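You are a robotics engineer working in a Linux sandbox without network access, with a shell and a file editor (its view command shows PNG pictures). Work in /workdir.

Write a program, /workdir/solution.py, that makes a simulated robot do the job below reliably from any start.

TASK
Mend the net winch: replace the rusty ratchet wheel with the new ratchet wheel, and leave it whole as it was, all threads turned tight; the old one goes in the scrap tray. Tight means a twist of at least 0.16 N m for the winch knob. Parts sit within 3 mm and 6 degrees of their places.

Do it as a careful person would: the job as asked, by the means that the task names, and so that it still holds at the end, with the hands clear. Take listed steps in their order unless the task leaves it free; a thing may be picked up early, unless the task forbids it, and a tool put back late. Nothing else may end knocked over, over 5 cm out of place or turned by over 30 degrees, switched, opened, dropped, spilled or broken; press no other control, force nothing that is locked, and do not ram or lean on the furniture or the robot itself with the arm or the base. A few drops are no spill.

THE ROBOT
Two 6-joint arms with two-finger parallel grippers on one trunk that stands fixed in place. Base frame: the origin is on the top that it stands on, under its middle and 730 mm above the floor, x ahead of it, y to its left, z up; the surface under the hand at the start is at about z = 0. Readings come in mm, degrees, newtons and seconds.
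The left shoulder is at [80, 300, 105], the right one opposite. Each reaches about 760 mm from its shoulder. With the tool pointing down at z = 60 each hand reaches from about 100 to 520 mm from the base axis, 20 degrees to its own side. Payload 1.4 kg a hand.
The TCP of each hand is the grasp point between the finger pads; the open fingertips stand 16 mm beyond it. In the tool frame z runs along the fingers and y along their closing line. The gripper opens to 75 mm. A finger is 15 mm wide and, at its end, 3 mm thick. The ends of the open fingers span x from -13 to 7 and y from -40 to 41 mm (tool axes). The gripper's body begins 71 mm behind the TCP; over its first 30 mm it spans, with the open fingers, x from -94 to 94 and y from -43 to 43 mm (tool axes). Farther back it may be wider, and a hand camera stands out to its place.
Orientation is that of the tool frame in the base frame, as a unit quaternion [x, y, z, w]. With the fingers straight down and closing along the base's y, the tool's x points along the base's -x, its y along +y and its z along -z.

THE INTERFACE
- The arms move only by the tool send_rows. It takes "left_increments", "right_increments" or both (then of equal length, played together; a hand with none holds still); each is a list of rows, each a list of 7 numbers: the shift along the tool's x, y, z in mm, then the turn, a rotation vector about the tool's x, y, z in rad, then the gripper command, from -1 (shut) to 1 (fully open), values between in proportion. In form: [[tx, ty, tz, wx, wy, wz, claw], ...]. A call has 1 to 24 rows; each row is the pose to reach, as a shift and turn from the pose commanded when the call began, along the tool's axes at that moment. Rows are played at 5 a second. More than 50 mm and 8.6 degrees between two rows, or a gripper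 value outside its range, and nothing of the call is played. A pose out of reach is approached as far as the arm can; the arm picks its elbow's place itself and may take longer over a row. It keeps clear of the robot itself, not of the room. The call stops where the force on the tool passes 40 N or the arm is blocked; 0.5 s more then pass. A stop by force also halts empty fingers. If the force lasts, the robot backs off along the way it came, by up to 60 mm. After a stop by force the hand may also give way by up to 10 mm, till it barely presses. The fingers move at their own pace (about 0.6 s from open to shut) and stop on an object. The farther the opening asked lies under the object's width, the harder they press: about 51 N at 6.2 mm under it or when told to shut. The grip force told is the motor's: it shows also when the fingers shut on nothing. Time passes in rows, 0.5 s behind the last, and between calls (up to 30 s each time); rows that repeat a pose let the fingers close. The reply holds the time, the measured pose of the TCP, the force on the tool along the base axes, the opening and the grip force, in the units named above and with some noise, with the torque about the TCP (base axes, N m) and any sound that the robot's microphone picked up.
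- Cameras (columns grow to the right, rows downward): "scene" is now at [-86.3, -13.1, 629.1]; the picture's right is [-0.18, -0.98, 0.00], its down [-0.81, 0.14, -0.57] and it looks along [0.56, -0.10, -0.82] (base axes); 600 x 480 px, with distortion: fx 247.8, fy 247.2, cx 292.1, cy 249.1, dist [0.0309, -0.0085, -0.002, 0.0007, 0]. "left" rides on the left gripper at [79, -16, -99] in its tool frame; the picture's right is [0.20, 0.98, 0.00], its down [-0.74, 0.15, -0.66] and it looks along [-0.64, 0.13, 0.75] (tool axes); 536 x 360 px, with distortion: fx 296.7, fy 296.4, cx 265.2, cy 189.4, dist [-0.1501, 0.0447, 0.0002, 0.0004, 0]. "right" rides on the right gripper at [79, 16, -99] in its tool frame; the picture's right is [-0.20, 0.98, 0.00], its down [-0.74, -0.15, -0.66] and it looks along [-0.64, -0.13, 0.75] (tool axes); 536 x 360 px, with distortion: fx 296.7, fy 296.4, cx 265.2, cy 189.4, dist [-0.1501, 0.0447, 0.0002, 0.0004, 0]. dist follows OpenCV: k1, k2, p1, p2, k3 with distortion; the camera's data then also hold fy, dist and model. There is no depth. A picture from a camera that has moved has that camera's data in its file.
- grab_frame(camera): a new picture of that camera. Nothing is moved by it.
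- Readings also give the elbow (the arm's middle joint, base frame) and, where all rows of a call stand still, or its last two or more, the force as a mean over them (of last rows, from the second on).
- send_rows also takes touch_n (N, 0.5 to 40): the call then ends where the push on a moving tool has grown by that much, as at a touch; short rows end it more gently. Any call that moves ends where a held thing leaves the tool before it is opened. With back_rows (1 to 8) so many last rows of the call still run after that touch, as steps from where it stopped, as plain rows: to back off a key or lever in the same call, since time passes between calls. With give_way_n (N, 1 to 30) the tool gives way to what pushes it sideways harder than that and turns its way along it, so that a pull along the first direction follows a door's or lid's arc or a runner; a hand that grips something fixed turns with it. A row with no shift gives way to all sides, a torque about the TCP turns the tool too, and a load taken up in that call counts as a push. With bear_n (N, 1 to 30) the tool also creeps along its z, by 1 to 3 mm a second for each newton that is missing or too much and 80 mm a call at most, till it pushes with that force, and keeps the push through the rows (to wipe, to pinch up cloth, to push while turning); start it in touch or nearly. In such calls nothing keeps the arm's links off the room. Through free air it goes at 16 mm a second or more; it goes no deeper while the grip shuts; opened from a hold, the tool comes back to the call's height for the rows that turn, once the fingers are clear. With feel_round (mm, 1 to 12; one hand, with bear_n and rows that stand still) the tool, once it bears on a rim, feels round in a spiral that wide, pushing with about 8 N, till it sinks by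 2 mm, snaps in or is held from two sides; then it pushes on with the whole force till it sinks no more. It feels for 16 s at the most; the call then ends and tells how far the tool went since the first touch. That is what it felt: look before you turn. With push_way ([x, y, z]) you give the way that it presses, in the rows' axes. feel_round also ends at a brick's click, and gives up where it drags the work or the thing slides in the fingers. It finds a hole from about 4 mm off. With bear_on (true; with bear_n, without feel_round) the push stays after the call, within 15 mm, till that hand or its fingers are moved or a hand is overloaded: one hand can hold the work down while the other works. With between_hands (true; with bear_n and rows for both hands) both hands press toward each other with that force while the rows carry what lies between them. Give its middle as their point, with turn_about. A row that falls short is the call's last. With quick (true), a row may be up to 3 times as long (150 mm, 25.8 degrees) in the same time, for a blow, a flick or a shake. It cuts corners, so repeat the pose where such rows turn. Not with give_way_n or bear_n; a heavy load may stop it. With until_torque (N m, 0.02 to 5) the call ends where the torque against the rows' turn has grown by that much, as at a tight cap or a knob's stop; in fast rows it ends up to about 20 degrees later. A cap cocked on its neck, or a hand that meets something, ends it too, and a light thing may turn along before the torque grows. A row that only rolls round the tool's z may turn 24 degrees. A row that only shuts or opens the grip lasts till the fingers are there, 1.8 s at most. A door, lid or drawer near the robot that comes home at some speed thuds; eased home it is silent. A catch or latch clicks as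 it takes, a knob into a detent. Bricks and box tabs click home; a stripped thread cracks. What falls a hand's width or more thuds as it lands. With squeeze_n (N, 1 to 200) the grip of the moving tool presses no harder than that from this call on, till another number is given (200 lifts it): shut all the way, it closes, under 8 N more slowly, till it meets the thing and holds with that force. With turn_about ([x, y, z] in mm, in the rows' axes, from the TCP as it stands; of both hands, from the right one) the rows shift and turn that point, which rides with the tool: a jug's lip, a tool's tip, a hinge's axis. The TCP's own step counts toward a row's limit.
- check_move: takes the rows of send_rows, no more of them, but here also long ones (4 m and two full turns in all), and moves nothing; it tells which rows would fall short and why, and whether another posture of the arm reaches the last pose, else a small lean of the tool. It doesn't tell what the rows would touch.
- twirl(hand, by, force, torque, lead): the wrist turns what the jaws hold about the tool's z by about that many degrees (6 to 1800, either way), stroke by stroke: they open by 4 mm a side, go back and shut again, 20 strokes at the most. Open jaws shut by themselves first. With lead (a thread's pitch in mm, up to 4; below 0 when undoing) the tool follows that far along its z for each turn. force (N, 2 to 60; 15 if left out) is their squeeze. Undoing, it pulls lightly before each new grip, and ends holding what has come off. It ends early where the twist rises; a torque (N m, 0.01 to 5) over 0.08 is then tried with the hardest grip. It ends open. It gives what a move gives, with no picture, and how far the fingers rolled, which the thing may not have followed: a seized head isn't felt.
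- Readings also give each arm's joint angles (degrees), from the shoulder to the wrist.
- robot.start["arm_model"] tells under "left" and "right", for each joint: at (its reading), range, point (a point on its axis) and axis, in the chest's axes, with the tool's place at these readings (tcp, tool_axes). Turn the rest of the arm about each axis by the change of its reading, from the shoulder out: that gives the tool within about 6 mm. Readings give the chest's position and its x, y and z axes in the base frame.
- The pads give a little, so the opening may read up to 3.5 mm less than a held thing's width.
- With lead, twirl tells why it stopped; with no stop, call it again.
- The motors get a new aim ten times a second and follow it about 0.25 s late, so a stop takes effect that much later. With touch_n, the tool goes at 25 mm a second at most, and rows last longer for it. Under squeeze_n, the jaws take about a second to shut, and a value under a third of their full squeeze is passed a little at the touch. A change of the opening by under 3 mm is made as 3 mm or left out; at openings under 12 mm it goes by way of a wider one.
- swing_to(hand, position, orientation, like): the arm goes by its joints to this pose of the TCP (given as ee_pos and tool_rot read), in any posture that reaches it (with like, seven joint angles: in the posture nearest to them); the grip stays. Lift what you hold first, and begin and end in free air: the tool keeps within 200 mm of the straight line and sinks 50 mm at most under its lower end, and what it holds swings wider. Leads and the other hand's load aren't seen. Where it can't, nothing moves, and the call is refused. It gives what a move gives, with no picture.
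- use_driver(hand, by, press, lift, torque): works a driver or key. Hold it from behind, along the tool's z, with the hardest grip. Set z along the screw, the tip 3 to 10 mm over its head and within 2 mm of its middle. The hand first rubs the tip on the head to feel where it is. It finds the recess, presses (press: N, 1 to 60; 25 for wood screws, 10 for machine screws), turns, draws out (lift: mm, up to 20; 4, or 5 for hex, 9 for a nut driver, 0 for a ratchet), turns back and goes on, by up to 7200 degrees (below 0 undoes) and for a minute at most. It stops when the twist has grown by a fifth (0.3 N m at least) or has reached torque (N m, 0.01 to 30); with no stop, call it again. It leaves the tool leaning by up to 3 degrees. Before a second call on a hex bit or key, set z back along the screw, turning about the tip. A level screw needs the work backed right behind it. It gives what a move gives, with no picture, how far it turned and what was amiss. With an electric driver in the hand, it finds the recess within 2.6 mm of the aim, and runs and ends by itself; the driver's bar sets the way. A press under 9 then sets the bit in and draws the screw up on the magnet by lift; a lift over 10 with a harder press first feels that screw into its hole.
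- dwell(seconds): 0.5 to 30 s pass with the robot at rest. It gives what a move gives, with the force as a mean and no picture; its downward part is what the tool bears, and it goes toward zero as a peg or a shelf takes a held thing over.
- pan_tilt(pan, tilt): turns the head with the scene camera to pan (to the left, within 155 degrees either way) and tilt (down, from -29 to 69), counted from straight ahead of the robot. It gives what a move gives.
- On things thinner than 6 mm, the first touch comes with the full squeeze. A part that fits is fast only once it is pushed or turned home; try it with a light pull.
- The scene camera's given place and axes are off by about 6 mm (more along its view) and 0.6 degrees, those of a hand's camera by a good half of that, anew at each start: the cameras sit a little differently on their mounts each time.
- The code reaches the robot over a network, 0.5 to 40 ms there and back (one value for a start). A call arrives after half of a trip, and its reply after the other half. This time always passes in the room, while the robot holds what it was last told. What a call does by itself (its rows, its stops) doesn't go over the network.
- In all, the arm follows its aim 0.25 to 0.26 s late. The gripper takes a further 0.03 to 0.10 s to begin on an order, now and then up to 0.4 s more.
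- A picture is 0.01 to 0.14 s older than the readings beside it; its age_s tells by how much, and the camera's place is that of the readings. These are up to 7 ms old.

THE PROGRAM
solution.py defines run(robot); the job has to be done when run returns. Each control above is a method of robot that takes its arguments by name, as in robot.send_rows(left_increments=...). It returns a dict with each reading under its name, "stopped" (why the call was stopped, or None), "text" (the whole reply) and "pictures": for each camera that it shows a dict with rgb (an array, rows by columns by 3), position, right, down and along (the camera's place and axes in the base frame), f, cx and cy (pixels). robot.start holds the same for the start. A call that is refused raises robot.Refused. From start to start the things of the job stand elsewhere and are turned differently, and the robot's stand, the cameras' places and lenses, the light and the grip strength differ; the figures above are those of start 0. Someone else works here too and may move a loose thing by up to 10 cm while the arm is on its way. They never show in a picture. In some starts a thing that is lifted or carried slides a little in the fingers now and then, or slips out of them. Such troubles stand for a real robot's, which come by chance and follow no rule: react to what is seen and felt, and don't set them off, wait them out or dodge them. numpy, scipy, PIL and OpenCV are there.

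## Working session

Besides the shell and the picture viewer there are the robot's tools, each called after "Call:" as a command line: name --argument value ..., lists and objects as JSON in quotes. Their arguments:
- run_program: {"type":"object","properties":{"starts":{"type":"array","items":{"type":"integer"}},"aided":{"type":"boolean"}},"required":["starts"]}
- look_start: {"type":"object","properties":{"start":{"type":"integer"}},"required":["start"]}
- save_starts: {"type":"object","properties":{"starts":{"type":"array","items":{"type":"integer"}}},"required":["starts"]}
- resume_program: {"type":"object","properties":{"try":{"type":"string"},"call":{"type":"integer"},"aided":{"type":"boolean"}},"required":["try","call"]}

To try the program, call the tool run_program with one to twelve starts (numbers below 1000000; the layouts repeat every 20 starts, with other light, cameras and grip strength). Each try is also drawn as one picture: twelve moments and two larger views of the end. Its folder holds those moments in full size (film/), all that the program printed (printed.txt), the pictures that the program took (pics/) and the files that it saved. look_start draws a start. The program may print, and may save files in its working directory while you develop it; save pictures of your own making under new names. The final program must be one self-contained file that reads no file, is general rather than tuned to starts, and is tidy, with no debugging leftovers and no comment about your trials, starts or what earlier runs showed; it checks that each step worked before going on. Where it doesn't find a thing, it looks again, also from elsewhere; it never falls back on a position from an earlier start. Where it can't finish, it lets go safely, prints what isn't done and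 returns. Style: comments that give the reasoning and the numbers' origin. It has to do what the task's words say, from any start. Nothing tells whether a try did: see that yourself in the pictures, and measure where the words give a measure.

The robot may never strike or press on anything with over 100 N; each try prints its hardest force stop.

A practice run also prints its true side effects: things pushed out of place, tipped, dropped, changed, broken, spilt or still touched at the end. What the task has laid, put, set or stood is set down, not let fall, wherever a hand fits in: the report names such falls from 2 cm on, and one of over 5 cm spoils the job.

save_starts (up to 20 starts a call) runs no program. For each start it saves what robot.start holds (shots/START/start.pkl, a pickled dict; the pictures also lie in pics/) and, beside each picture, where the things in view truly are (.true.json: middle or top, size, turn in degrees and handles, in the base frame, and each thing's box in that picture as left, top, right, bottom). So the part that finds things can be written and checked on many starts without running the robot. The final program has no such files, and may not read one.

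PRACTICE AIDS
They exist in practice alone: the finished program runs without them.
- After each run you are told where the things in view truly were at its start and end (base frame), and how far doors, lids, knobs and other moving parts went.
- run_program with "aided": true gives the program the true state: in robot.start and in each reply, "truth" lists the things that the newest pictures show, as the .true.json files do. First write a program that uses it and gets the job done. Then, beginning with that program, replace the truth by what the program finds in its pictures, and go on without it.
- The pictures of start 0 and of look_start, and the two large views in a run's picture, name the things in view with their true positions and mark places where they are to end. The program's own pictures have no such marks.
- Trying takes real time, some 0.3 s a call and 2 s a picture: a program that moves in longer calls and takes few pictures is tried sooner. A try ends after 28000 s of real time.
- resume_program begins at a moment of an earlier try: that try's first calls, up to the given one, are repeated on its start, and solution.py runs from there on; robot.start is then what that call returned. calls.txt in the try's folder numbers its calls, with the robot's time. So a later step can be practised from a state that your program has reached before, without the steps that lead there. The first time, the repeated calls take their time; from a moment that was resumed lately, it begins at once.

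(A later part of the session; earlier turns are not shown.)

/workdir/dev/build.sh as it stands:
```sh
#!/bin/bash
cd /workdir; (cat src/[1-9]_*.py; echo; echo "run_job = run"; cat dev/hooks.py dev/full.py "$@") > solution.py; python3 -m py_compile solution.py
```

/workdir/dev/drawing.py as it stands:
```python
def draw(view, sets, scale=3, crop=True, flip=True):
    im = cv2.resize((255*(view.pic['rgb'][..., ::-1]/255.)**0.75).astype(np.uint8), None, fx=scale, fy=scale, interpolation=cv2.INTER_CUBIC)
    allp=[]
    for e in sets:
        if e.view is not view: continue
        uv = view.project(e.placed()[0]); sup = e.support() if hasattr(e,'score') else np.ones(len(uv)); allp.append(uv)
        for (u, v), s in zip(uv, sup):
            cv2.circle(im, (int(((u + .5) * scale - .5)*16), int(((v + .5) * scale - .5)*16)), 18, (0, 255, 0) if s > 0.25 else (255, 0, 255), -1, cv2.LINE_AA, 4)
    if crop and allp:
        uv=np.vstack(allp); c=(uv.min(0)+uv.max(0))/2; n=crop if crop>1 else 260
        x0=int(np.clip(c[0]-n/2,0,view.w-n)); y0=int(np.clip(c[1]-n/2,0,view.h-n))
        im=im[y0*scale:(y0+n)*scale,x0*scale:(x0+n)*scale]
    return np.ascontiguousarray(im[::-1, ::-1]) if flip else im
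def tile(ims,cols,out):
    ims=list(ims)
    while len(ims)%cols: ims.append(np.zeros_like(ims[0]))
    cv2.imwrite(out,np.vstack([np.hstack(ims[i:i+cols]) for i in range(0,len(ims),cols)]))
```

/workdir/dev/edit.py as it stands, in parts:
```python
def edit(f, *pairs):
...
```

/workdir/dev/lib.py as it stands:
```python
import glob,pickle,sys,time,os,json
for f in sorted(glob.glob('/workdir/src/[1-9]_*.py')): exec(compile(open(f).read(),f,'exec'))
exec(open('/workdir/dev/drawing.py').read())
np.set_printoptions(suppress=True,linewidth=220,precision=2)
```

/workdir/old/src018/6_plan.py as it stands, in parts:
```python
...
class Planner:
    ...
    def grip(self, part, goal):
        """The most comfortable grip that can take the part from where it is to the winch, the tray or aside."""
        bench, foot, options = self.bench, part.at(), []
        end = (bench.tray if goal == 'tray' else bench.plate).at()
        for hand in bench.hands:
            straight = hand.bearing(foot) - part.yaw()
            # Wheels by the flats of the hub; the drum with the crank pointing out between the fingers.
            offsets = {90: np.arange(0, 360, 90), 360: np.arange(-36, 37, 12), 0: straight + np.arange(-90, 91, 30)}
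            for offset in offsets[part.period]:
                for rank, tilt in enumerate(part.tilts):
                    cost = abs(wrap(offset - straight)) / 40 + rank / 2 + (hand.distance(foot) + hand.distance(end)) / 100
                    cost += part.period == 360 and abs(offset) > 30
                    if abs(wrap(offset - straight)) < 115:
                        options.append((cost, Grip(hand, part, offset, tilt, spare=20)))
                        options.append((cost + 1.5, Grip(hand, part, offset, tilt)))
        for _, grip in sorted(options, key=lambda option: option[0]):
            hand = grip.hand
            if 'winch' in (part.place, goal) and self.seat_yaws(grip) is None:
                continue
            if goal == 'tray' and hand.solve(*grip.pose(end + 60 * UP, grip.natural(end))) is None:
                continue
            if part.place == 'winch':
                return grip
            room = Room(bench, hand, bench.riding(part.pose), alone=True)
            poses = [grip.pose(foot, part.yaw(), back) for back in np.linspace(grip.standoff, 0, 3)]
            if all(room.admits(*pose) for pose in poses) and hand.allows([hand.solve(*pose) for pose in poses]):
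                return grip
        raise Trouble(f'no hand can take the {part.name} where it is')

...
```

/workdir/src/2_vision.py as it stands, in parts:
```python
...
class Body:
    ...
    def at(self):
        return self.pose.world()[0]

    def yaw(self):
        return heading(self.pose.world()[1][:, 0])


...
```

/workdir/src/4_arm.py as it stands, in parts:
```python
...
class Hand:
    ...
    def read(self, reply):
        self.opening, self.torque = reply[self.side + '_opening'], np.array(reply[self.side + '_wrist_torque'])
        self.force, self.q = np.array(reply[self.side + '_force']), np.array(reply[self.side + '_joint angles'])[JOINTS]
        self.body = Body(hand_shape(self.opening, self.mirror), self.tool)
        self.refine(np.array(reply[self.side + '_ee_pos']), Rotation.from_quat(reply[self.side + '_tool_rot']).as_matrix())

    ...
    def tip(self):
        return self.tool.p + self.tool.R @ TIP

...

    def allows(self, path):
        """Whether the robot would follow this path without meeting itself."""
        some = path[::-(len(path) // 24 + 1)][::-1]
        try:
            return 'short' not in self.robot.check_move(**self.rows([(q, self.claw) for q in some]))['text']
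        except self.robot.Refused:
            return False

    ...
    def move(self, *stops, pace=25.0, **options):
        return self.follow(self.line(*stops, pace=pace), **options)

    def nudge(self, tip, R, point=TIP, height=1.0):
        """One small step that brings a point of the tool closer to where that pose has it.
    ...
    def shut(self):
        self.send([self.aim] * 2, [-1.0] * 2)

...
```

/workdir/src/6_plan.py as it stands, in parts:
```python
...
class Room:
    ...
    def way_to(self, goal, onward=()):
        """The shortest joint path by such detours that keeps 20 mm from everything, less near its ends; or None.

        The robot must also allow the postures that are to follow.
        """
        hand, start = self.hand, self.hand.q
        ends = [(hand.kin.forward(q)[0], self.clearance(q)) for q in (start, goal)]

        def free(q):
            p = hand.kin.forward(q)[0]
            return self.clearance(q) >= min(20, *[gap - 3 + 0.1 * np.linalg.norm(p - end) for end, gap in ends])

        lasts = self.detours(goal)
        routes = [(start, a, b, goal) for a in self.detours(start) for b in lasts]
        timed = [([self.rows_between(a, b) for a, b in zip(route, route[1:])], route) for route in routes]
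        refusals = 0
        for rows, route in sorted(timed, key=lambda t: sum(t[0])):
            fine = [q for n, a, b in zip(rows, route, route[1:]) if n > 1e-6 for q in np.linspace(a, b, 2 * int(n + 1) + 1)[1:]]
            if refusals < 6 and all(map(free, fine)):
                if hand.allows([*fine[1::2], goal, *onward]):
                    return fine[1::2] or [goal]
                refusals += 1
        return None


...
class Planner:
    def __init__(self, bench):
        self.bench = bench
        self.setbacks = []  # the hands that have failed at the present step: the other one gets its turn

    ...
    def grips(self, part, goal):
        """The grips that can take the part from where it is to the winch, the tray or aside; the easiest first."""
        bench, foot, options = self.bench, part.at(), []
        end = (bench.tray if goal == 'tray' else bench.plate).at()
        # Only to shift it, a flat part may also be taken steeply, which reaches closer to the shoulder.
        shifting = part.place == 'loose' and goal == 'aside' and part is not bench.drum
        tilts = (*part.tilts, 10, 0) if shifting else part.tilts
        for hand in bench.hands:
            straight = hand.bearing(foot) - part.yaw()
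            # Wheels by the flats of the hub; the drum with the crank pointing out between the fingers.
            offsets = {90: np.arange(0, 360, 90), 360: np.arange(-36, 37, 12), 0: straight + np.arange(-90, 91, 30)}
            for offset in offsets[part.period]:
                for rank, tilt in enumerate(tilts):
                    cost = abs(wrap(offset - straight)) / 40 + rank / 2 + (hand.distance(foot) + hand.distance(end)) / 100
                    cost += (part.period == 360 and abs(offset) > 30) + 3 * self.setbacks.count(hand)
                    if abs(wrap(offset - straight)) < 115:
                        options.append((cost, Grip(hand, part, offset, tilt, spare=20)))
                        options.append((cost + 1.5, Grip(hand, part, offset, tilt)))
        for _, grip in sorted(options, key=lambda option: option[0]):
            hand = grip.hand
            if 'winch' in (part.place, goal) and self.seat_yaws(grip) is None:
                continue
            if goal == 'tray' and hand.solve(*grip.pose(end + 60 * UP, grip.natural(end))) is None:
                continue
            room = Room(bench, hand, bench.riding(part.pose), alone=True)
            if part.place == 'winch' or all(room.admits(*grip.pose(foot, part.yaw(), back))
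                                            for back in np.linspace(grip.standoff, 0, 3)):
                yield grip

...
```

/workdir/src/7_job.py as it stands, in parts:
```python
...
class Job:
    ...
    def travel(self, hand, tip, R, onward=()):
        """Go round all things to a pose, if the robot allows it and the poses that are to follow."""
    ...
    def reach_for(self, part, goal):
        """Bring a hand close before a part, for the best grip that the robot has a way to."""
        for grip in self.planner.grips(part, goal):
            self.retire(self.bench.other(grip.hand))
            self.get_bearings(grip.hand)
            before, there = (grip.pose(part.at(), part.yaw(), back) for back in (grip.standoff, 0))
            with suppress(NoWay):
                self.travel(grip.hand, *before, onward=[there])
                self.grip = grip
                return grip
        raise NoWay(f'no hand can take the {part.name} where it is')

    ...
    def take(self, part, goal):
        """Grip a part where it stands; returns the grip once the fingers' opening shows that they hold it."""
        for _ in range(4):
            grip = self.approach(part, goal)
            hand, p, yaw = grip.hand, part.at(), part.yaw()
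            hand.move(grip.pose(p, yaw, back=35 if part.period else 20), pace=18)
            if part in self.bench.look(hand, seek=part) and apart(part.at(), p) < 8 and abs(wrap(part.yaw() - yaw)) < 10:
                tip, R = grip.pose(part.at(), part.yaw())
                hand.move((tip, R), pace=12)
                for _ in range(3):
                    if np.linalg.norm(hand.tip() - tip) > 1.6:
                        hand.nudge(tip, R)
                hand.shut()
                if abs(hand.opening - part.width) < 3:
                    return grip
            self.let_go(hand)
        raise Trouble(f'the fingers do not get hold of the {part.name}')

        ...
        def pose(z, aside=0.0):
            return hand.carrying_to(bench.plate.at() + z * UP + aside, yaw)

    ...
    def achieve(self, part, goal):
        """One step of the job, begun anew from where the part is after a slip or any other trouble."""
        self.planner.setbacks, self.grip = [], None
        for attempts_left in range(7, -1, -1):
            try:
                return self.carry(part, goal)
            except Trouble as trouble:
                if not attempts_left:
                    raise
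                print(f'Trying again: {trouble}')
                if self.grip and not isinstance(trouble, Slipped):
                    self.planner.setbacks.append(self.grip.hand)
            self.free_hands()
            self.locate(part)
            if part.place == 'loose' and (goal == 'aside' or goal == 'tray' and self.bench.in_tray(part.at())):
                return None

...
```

```bash
cd /workdir && time python3 dev/mock.py 2>&1 | tail -40
```

```text
0 None ok 304s 137 calls 48 pics cpu 4 (8.9, 46, 'left', 'drum', 'carry>set_do>low>move>follow>') 
     | knob>a R t12 [ 399 -219] 100s | drum>a L t36 [432 162] 19s | rust>t L t27  17s eyes136 | new >w R t27  32s eyes124 | drum>w L t36  33s eyes104 | knob>w R t12  103s
1 None ok 300s 134 calls 47 pics cpu 4 (9.0, 34, 'right', 'knob', 'carry>set_do>low>move>follow>') 
     | knob>a R t12 [ 408 -265] 98s | drum>a L t36 [388  35] 18s | rust>t L t27  16s eyes138 | new >w R t27  32s eyes119 | drum>w L t36  33s eyes101 | knob>w R t12  100s
2 None ok 280s 116 calls 48 pics cpu 4 (9.0, 25, 'left', 'knob', 'carry>set_do>low>move>follow>') 
     | knob>a L t12 [217  39] 91s | drum>a L t36 [437 199] 14s | rust>t L t27  17s eyes68 | new >w R t27  32s eyes131 | drum>w L t36  33s eyes93 | knob>w L t12  91s
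3 None ok 284s 116 calls 48 pics cpu 4 (7.4, 26, 'left', 'knob', 'c>carry>set_do>let_go>relax>') 
     | knob>a L t12 [458  68] 92s | drum>a L t36 [442 169] 14s | rust>t L t27  16s eyes58 | new >w R t27  34s eyes125 | drum>w L t36  33s eyes97 | knob>w L t12  91s
4 None ok 293s 135 calls 48 pics cpu 4 (4.5, 81, 'left', 'drum', 'work>c>carry>move>follow>') 
     | knob>a L t12 [452 133] 99s | drum>a L t36 [411 212] 14s | rust>t L t27  15s eyes85 | new >w R t27  32s eyes124 | drum>w L t36  33s eyes99 | knob>w L t12  97s
5 None ok 285s 116 calls 48 pics cpu 4 (4.5, 71, 'left', 'drum', 'work>c>carry>move>follow>') 
     | knob>a L t12 [413  82] 92s | drum>a L t36 [411 182] 14s | rust>t L t27  15s eyes126 | new >w R t27  34s eyes123 | drum>w L t36  33s eyes107 | knob>w L t12  93s
6 None ok 290s 123 calls 51 pics cpu 4 (7.3, 38, 'left', 'drum', 'carry>set_do>low>move>follow>') 
     | knob>a L t18 [218   1] 99s | drum>a L t36 [438 141] 14s | rust>t L t27  15s eyes84 | new >w R t27  31s eyes117 | drum>w L t36  32s eyes91 | knob>w L t18  96s
7 None ok 298s 135 calls 48 pics cpu 4 (9.0, 35, 'left', 'knob', 'carry>set_do>low>move>follow>') 
     | knob>a L t12 [418  50] 99s | drum>a L t36 [426 170] 14s | rust>t L t27  17s eyes126 | new >w R t27  34s eyes117 | drum>w L t36  33s eyes107 | knob>w L t12  97s
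8 None ok 299s 125 calls 51 pics cpu 4 (8.8, 40, 'left', 'drum', 'carry>set_do>low>move>follow>') 
     | knob>a R t24 [ 398 -215] 99s | drum>a L t36 [438 145] 20s | rust>t L t27  15s eyes91 | new >w R t27  30s eyes129 | drum>w L t36  32s eyes87 | knob>w R t24  101s
9 None ok 300s 134 calls 47 pics cpu 4 (4.4, 81, 'left', 'drum', 'work>c>carry>move>follow>') 
     | knob>a R t12 [ 398 -205] 98s | drum>a L t36 [418 -45] 18s | rust>t L t27  16s eyes134 | new >w R t27  31s eyes116 | drum>w L t36  34s eyes113 | knob>w R t12  100s
10 None ok 295s 135 calls 48 pics cpu 4 (8.9, 44, 'left', 'drum', 'carry>set_do>low>move>follow>') 
     | knob>a L t12 [430  20] 99s | drum>a L t36 [428 140] 15s | rust>t L t27  15s eyes128 | new >w R t27  33s eyes134 | drum>w L t36  33s eyes105 | knob>w L t12  97s
11 None ok 291s 120 calls 50 pics cpu 4 (7.4, 27, 'left', 'knob', 'carry>set_do>low>move>follow>') 
     | knob>a L t18 [457  10] 96s | drum>a L t36 [445 131] 15s | rust>t L t27  15s eyes130 | new >w R t27  34s eyes123 | drum>w L t36  32s eyes97 | knob>w L t18  96s
12 None ok 307s 137 calls 48 pics cpu 4 (9.0, 35, 'right', 'knob', 'carry>set_do>low>move>follow>') 
     | knob>a R t12 [ 367 -130] 100s | drum>a L t36 [387  50] 19s | rust>t L t27  17s eyes121 | new >w R t27  32s eyes117 | drum>w L t36  33s eyes122 | knob>w R t12  103s
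13 None ok 293s 135 calls 48 pics cpu 4 (9.0, 35, 'left', 'knob', 'carry>set_do>low>move>follow>') 
     | knob>a L t12 [216  -3] 99s | drum>a L t36 [439 173] 14s | rust>t L t27  16s eyes67 | new >w R t27  33s eyes91 | drum>w L t36  31s eyes93 | knob>w L t12  97s
14 None ok 291s 129 calls 46 pics cpu 4 (8.8, 43, 'right', 'drum', 'carry>set_do>low>move>follow>') 
     | knob>a R t12 [ 411 -309] 98s | drum>a R t36 [ 426 -449] 16s | rust>t R t27  16s eyes96 | new >w R t27  29s eyes70 | drum>w R t36  32s eyes97 | knob>w R t12  96s
15 None ok 296s 134 calls 47 pics cpu 4 (9.0, 34, 'right', 'knob', 'carry>set_do>low>move>follow>') 
     | knob>a R t12 [ 402 -345] 98s | drum>a L t36 [389  35] 18s | rust>t L t33  16s eyes55 | new >w R t27  31s eyes123 | drum>w L t36  31s eyes91 | knob>w R t12  100s
16 None ok 289s 118 calls 48 pics cpu 4 (8.9, 36, 'left', 'drum', 'carry>set_do>low>move>follow>') 
     | knob>a R t12 [ 405 -179] 92s | drum>a L t36 [441 140] 19s | rust>t L t27  15s eyes134 | new >w R t27  30s eyes127 | drum>w L t36  32s eyes105 | knob>w R t12  97s
17 None ok 292s 135 calls 48 pics cpu 4 (8.9, 44, 'left', 'drum', 'carry>set_do>low>move>follow>') 
     | knob>a L t12 [451 102] 99s | drum>a L t36 [437 222] 15s | rust>t L t27  15s eyes128 | new >w R t27  31s eyes123 | drum>w L t36  33s eyes95 | knob>w L t12  97s
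18 None ok 292s 123 calls 51 pics cpu 4 (8.8, 38, 'left', 'drum', 'carry>set_do>low>move>follow>') 
     | knob>a L t18 [210  28] 99s | drum>a L t36 [441 193] 16s | rust>t L t27  15s eyes75 | new >w R t27  31s eyes118 | drum>w L t30  33s eyes85 | knob>w L t18  96s
19 None ok 298s 125 calls 51 pics cpu 4 (6.2, 76, 'left', 'drum', 'work>c>carry>move>follow>') 
     | knob>a R t18 [ 398 -223] 99s | drum>a L t36 [438 137] 20s | rust>t L t27  15s eyes88 | new >w R t27  31s eyes130 | drum>w L t30  31s eyes86 | knob>w R t18  100s
real	1m26.963s
user	1m24.868s
sys	0m0.726s
```

```bash
cd /workdir && cat dev/cut.sh dev/brief.sh; dev/cut.sh 021_start1 98 122 260 2>&1 | head -80
```

```text
#!/bin/bash
f=/workdir/runs/$1/trace.txt; [ -f $f ] || f=/workdir/runs/$1/printed.txt
awk -v a=$2 -v b=$3 '{ if (match($0,/^\[ *[0-9]+/)) { n=substr($0,2,RLENGTH-1)+0 } if (n>=a && n<=b) print }' $f | grep -vE 'CHECKPOINT|retire|get_bear' | sed -E 's/ +/ /g; s/ cpu.*//' | ( [ -n "$AIM" ] && cat || sed -E 's/aim-q \([^)]*\) //' ) | cut -c1-${4:-190}
#!/bin/bash
for r in "$@"; do f=runs/$r/trace.txt; [ -f $f ] || f=runs/$r/printed.txt; echo "=== $r"; grep -E 'STOP|NOTE|Trying|Stopped|Not done|Traceback|Error|~|SPOT False|find |square_up|raise_load|sink' $f | cut -c1-${W:-190} | head -${N:-14}; done
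[ 99 170s] . travel r tip (263.2 -322.0 81.2) F (2 0 1) T (0.08 0.11 0.03) o 75.0 
[100 170s] LOOK r d(0.6 0.2 0.5) r(-0.1 0.0 -0.2) new w:0.48
[100 170s] new w (266.3 -352.0 11.0)/70.9/0.0 T-est (-5.3 2.0 -0.4)/1/0
[100 170s] reach_for new wheel winch
[100 170s] travel right (241.3 -343.4 81.3) . onward=[[(269.2 -353.0 23.4),.]]
[102 173s] . travel r tip (241.7 -343.4 83.4) F (1 2 3) T (-0.03 0.09 -0.04) o 75.0 
[103 173s] LOOK r d(-0.3 0.6 -0.7) r(-0.0 0.2 0.0) new w:0.43
[103 173s] new w (265.4 -354.1 11.0)/70.9/0.0 T-est (-4.4 4.1 -0.4)/1/0
 [104] NOTE right hand out of reach, approached as far as the arm can : row 2 (row 2: the arm would meet the robot's body; short by 9.0 mm and 0.0 degrees)
[105 176s] . move r tip (249.1 -344.9 62.7) F (1 -0 1) T (0.00 0.04 0.00) o 75.0 
[106 176s] LOOK r d(0.3 0.3 0.3) r(-0.1 0.1 -0.1) new w:0.43
[106 176s] new w (265.5 -353.4 11.0)/70.8/0.0 T-est (-4.5 3.4 -0.4)/1/0
 [107] NOTE right hand out of reach, approached as far as the arm can : row 1 (row 1: the arm would meet the robot's body; short by 4.0 mm and 0.0 degrees)
[108 178s] . move r tip (253.6 -344.8 56.7) F (2 0 1) T (-0.01 0.24 -0.03) o 75.0 
[109 179s] . nudge r tip (260.7 -351.6 21.7) F (-1 4 8) T (-0.20 0.26 -0.38) o 74.8 
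[110 180s] . nudge r tip (264.9 -353.9 21.6) F (-1 3 7) T (0.01 0.07 -0.11) o 75.0 
[111 180s] . nudge r tip (271.0 -355.1 24.8) F (3 -0 1) T (0.06 0.09 0.05) o 75.0 
[112 182s] . shut r tip (271.1 -355.3 24.9) F (1 0 1) T (-0.06 0.06 0.01) o 21.6 
[113 183s] . move r tip (267.7 -354.8 45.2) F (-4 -1 -6) T (-0.01 -0.02 0.06) o 21.6 new w (261.7 -352.6 31.5)/71.0/0.6 T-est (-3.8 2.7 -0.9)/0/2
[113 183s] put_on Grip(right new wheel off 270 tilt 27)
[113 183s] thread_on Grip(right new wheel off 270 tilt 27) 166.5
[113 183s] travel right (288.9 -110.9 160.8) .
[115 187s] . travel r tip (285.9 -111.6 157.7) F (2 1 -0) T (-0.10 0.07 -0.03) o 21.3 new w (284.4 -117.8 144.0)/167.1/0.6 T-est (-2.5 1.7 -2.4)/-0/0
[115 187s] watch left (287.5 -117.0 0.0)
[115 187s] travel left (215.6 14.7 150.0) .
[117 190s] . travel l tip (214.6 10.3 149.0) F (-2 4 -3) T (0.07 0.04 0.00) o 74.8 
[119 190s] LOOK r d(-0.1 -0.6 0.0) r(-0.0 -0.0 -0.1) l d(-1.0 0.4 0.6) r(-0.2 0.0 -0.4) new w:0.41 winch:0.49
[119 190s] new w (284.6 -116.5 143.0)/166.4/0.5 T-est (-2.6 1.6 -1.4)/1/0
[119 190s] winch (287.6 -117.0 0.0)/-103.5/0.0 T-est (-3.0 1.4 -0.0)/0/0
[120 192s] . move r tip (287.4 -113.9 157.5) F (-4 -2 -6) T (0.08 0.00 -0.01) o 21.3 new w (286.3 -118.2 142.8)/166.6/0.3 T-est (-4.3 2.3 -1.2)/0/1
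[121 193s] . move r tip (288.1 -113.1 147.7) F (-1 2 -1) T (0.00 0.09 0.06) o 21.3 new w (286.9 -117.5 133.0)/166.3/0.1 T-est (-3.9 2.5 -0.4)/1/0
```

```bash
cd /workdir && cat dev/full.py dev/hooks.py; cat dev/edit.py
```

```text
# ---------------- logging wrappers ----------------
TRUE = {'winch': 'winch plate', 'scrap tray': 'scrap tray', 'rusty wheel': 'rusty ratchet wheel', 'new wheel': 'new ratchet wheel',
        'drum': 'strap drum', 'crank': 'winch crank', 'knob': 'winch knob'}
MID = {'winch': (20, 0, 71), 'scrap tray': (0, 0, 14), 'rusty wheel': (0, 0, 10.4), 'new wheel': (0, 0, 10.4), 'drum': (0, 0, 36.6),
       'crank': (35, 0, 21.2), 'knob': (0, 0, 7)}
DEPTH = [0]
def say(*a): print('[%3d %3.0fs]' % (SPY.n, SPY.clock), ' ' * DEPTH[0], *a, flush=True)
def v(x, n=1): return '(' + ' '.join('%.*f' % (n, k) for k in np.ravel(x)) + ')'
def state(part):
    p, R = part.pose.world(); t = tr(TRUE[part.name])
    s = '%s %s/%.1f/%.1f' % (part.name[:5], v(p), part.yaw(), lean_of(R))
    if t: s += ' T-est %s/%.0f/%s' % (v(np.array(t['centre']) - p - R @ MID[part.name]), wrap(t['yaw'] - part.yaw(), part.period or 360), t['tilt'])
    return s
def nice(a):
    if isinstance(a, Part): return a.name
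    if isinstance(a, Hand): return a.side
    if isinstance(a, Grip): return 'Grip(%s %s off %.0f tilt %.0f)' % (a.hand.side, a.part.name, a.offset, a.tilt)
    if isinstance(a, np.ndarray): return v(a) if a.size < 4 else '.'
    if isinstance(a, float): return '%.1f' % a
    if isinstance(a, (tuple, list)): return '[%s]' % ','.join(map(nice, a[:3]))
    return str(a)
def traced(cls, name, ck=False):
    inner = getattr(cls, name)
    def outer(self, *a, **k):
        if ck:
            SPY.args = a; checkpoint((self, a), '%03d_%s' % (SPY.n, name))
        say(name, *map(nice, a), *['%s=%s' % (x, nice(y)) for x, y in k.items()])
        DEPTH[0] += 1
        try: return inner(self, *a, **k)
        except Trouble as e:
            say('!!', name, type(e).__name__, e); raise
        finally: DEPTH[0] -= 1
    setattr(cls, name, outer)
for name in dir(Job):
    if not name.startswith('_') and callable(getattr(Job, name)) and name not in ('off_centre', 'turning', 'fingers_yaw', 'regrip', 'check_knob', 'work', 'knob_height', 'hold', 'travel_to_any', 'in_line'):
        traced(Job, name, ck=name in ('achieve', 'put_on', 'take_off', 'set_down', 'slide_home', 'screw_on', 'tighten', 'inspect'))
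_fit = fit
def fit(*a, **k):
    global LAST
    out = _fit(*a, **k); LAST = out[0]
    return out
_look = Bench.look
def look(self, *hands, **k):
    before = [(h.tip(), h.tool.R) for h in hands]; t0 = time.process_time()
    seen = _look(self, *hands, **k)
    bodies = list(dict.fromkeys(e.body for e in LAST))
    say('LOOK', *['%s d%s r%s' % (h.side[0], v(h.tip() - p), v(np.degrees(logrot(h.tool.R @ R.T)))) for h, (p, R) in zip(hands, before)],
        ' '.join('%s%s:%.2f' % ('' if b in seen else '~', b.name[:5], support(LAST, b)) for b in bodies), 'cpu %.1f' % (time.process_time() - t0))
    for b in bodies:
        if b in (self.plate, k.get('seek')) or b.place == 'hand' and b is not self.crank or b is self.knob or b in (self.crank, self.new) and self.new.place == 'winch' and any(f.name in ('look_at_turns', 'screw_on') for f in traceback.extract_stack()): say('       ', state(b))
    for i, view in enumerate(dict.fromkeys(e.view for e in LAST)): snap('look%d' % i, view, LAST)
    return seen
Bench.look = look
_spot = Bench.spot
def spot(self, view, part, *a, **k):
    ok = _spot(self, view, part, *a, **k); say('SPOT', ok, state(part))
    return ok
Bench.spot = spot
_send = Hand.send
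def send(self, aims, *a, **k):
    ok = _send(self, aims, *a, **k)
    who = [f.name for f in traceback.extract_stack()[-4:-1] if f.name not in ('follow', 'outer')][-1]
    say('.', who, self.side[0], 'tip', v(self.tip()), 'aim-q', v(self.aim - self.q), 'F', v(self.force, 0), 'T', v(self.torque, 2), 'o %.1f' % self.opening,
        state(self.load) if self.load else '')
    return ok
Hand.send = send
STEPS = lambda b: [(b.knob, 'aside'), (b.drum, 'aside'), (b.old, 'tray'), (b.new, 'winch'), (b.drum, 'winch'), (b.knob, 'winch')]
def resume(path):
    job, args = restore(path)
    H = globals()['Hand']; globals()['Hand'] = lambda *a: None
    fresh = Bench(None); globals()['Hand'] = H
    for a, b in zip(job.bench.parts, fresh.parts):
        a.__dict__.update({k: v for k, v in b.__dict__.items() if k not in ('pose', 'place')})
    for h in job.bench.hands: h.body = Body(hand_shape(h.opening, h.mirror), h.tool)
    return job, args
def steps(job, first, last=6):
    for part, goal in STEPS(job.bench)[first:last]:
        checkpoint((job, (part, goal)), '%03d_step' % SPY.n)
        job.carry(part, goal)
    checkpoint((job, ()), '%03d_end' % SPY.n)

# ---------------- development hooks ----------------
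import pickle, time, os, sys, traceback, copy
np.set_printoptions(suppress=True, linewidth=220, precision=2)
exec(open('/workdir/dev/drawing.py').read())
import builtins
TRACE = sys.stdout if 'WD' in globals() else open('trace.txt', 'w')
def print(*a, flush=True):
    builtins.print(*a, file=TRACE, flush=True)
    if TRACE is not sys.stdout and str(a[0]).startswith(('Trying', 'Stopped', 'Not done', 'The ', 'real time', 'Traceback')): builtins.print(*a)
def pack(r, name):
    out = {k: v for k, v in r.items() if k != 'pictures' and (k != 'text' or name == 'check_move')}
    if name in ('grab_frame', 'start'):
        out['pictures'] = {c: {**p, 'rgb': cv2.imencode('.png', p['rgb'])[1]} for c, p in r.get('pictures', {}).items()}
    return out
class Spy:
    def __init__(s, robot):
        s._r, s.start, s.Refused, s.log, s.n, s.truth = robot, robot.start, robot.Refused, [], 0, robot.start.get('truth')
        s.clock=0; s.log.append((0, 'start', {}, pack(robot.start, 'start')))
    def __getattr__(s, name):
        if name.startswith('__'): raise AttributeError(name)
        def call(**kw):
            r = getattr(s._r, name)(**kw); s.n += 1
            s.clock=r.get('clock',s.clock)
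            if r.get('truth'): s.truth = r['truth']
            s.log.append((s.n, name, kw, pack(r, name)))
            if r.get('stopped'): print('   [%d] STOP' % s.n, r['stopped'])
            for k, v in r.items():
                if name != 'check_move' and k not in BASEKEYS and 'mean force' not in k and 'allow a turn' not in k: print('   [%d] NOTE' % s.n, k, ':', v)
            return r
        return call
BASEKEYS = set('stopped text taken truth pictures clock'.split()) | {s + k for s in ('left_', 'right_') for k in ('ee_pos', 'tool_rot', 'force', 'wrist_torque', 'opening', 'grip_force', 'joint angles', 'elbow')} | {'chest position', 'chest axes', 'head pan, tilt'}
def tr(name):
    for t in SPY.truth or []:
        if t['name'] == name: return t
def trs(*names):
    return ' '.join('%s:%s/%s/%s' % (n.split()[-1 if n[0] in 'ws' else 0], t['centre'], t['yaw'], t['tilt']) for n in names for t in [tr(n)] if t)
def snap(tag, view, sets, **kw):
    cv2.imwrite('dbg_%04d_%s.jpg' % (SPY.n, tag), draw(view, sets, 2, crop=False, flip=view.w < 590, **kw))
def checkpoint(job, tag):
    with open('ck_%s.pkl' % tag, 'wb') as f:
        p = pickle.Pickler(f); p.persistent_id = lambda o: 'robot' if isinstance(o, Spy) else ('cls:' + o.__name__ if isinstance(o, type) and o.__name__ in globals() and globals()[o.__name__] is o and o.__module__ == Hand.__module__ else None)
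        p.dump((SPY.n, job))
    print('CHECKPOINT', tag, 'call', SPY.n)
def restore(path):
    with open(path, 'rb') as f:
        u = pickle.Unpickler(f); u.persistent_load = lambda i: SPY if i == 'robot' else globals()[i[4:]]
        SPY.n, job = u.load()
    return job
def run(robot):
    global SPY
    SPY = Spy(robot); t0 = time.time()
    try:
        main(SPY)
    except Exception:
        print(traceback.format_exc())
    finally:
        pickle.dump(SPY.log, open('log.pkl', 'wb')); print('real time %.0f s, cpu %.0f s, calls %d' % (time.time() - t0, time.process_time(), SPY.n))
def edit(f, *pairs):
    s = open(f).read()
    for old, new in pairs:
        if isinstance(old, tuple):
            assert s.count(old[0]) == 1, (f, old, s.count(old[0]))
            a = s.index(old[0]); b = s.index(old[1], a + 1); s = s[:a] + new + s[b:]
        else:
            assert s.count(old) == 1, (f, old, s.count(old)); s = s.replace(old, new)
    open(f, 'w').write(s)
```

```bash
cd /workdir && python3 - <<'EOF'
exec(open('dev/edit.py').read())
edit('src/4_arm.py',
 ('''    def allows(self, path):
        """Whether the robot would follow this path without meeting itself."""
        some = path[::-(len(path) // 24 + 1)][::-1]
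''', '''    def allows(self, path, onward):
        """Whether the robot would follow this path, and go on to a few more postures, without meeting itself."""
        some = path[::-(len(path) // 20 + 1)][::-1] + list(onward)
'''))
edit('src/6_plan.py',
 ("hand.allows([*fine[1::2], goal, *onward])", "hand.allows([*fine[1::2], goal], onward)"),
 ("self.setbacks = []  # the hands that have failed at the present step: the other one gets its turn",
  "self.setbacks = []  # the grips that have failed at the present step: others get their turn"),
 ("                    cost += (part.period == 360 and abs(offset) > 30) + 3 * self.setbacks.count(hand)\n",
  "                    cost += part.period == 360 and abs(offset) > 30\n"
  "                    cost += sum(2 + 2 * ((g.offset, g.tilt) == (offset, tilt)) for g in self.setbacks if g.hand is hand)\n"))
edit('src/7_job.py',
 ('''            before, there = (grip.pose(part.at(), part.yaw(), back) for back in (grip.standoff, 0))
            with suppress(NoWay):
                self.travel(grip.hand, *before, onward=[there])
''', '''            before, *onward = (grip.pose(part.at(), part.yaw(), back) for back in np.linspace(grip.standoff, 0, 5))
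            with suppress(NoWay):
                self.travel(grip.hand, *before, onward)
'''),
 ('''                hand.move((tip, R), pace=12)
                for _ in range(3):
                    if np.linalg.norm(hand.tip() - tip) > 1.6:
                        hand.nudge(tip, R)
                hand.shut()
                if abs(hand.opening - part.width) < 3:
                    return grip
''', '''                if hand.move((tip, R), pace=12):
                    for _ in range(3):
                        if np.linalg.norm(hand.tip() - tip) > 1.6:
                            hand.nudge(tip, R)
                    hand.shut()
                    if abs(hand.opening - part.width) < 3:
                        return grip
                self.planner.setbacks.append(grip)
'''),
 ("self.planner.setbacks.append(self.grip.hand)", "self.planner.setbacks.append(self.grip)"))
EOF
grep -n "allows\|setbacks" dev/*.py | head; python3 dev/mock.py 2>&1 | grep -c " ok "; dev/build.sh dev/go.py
```

```text
20
```

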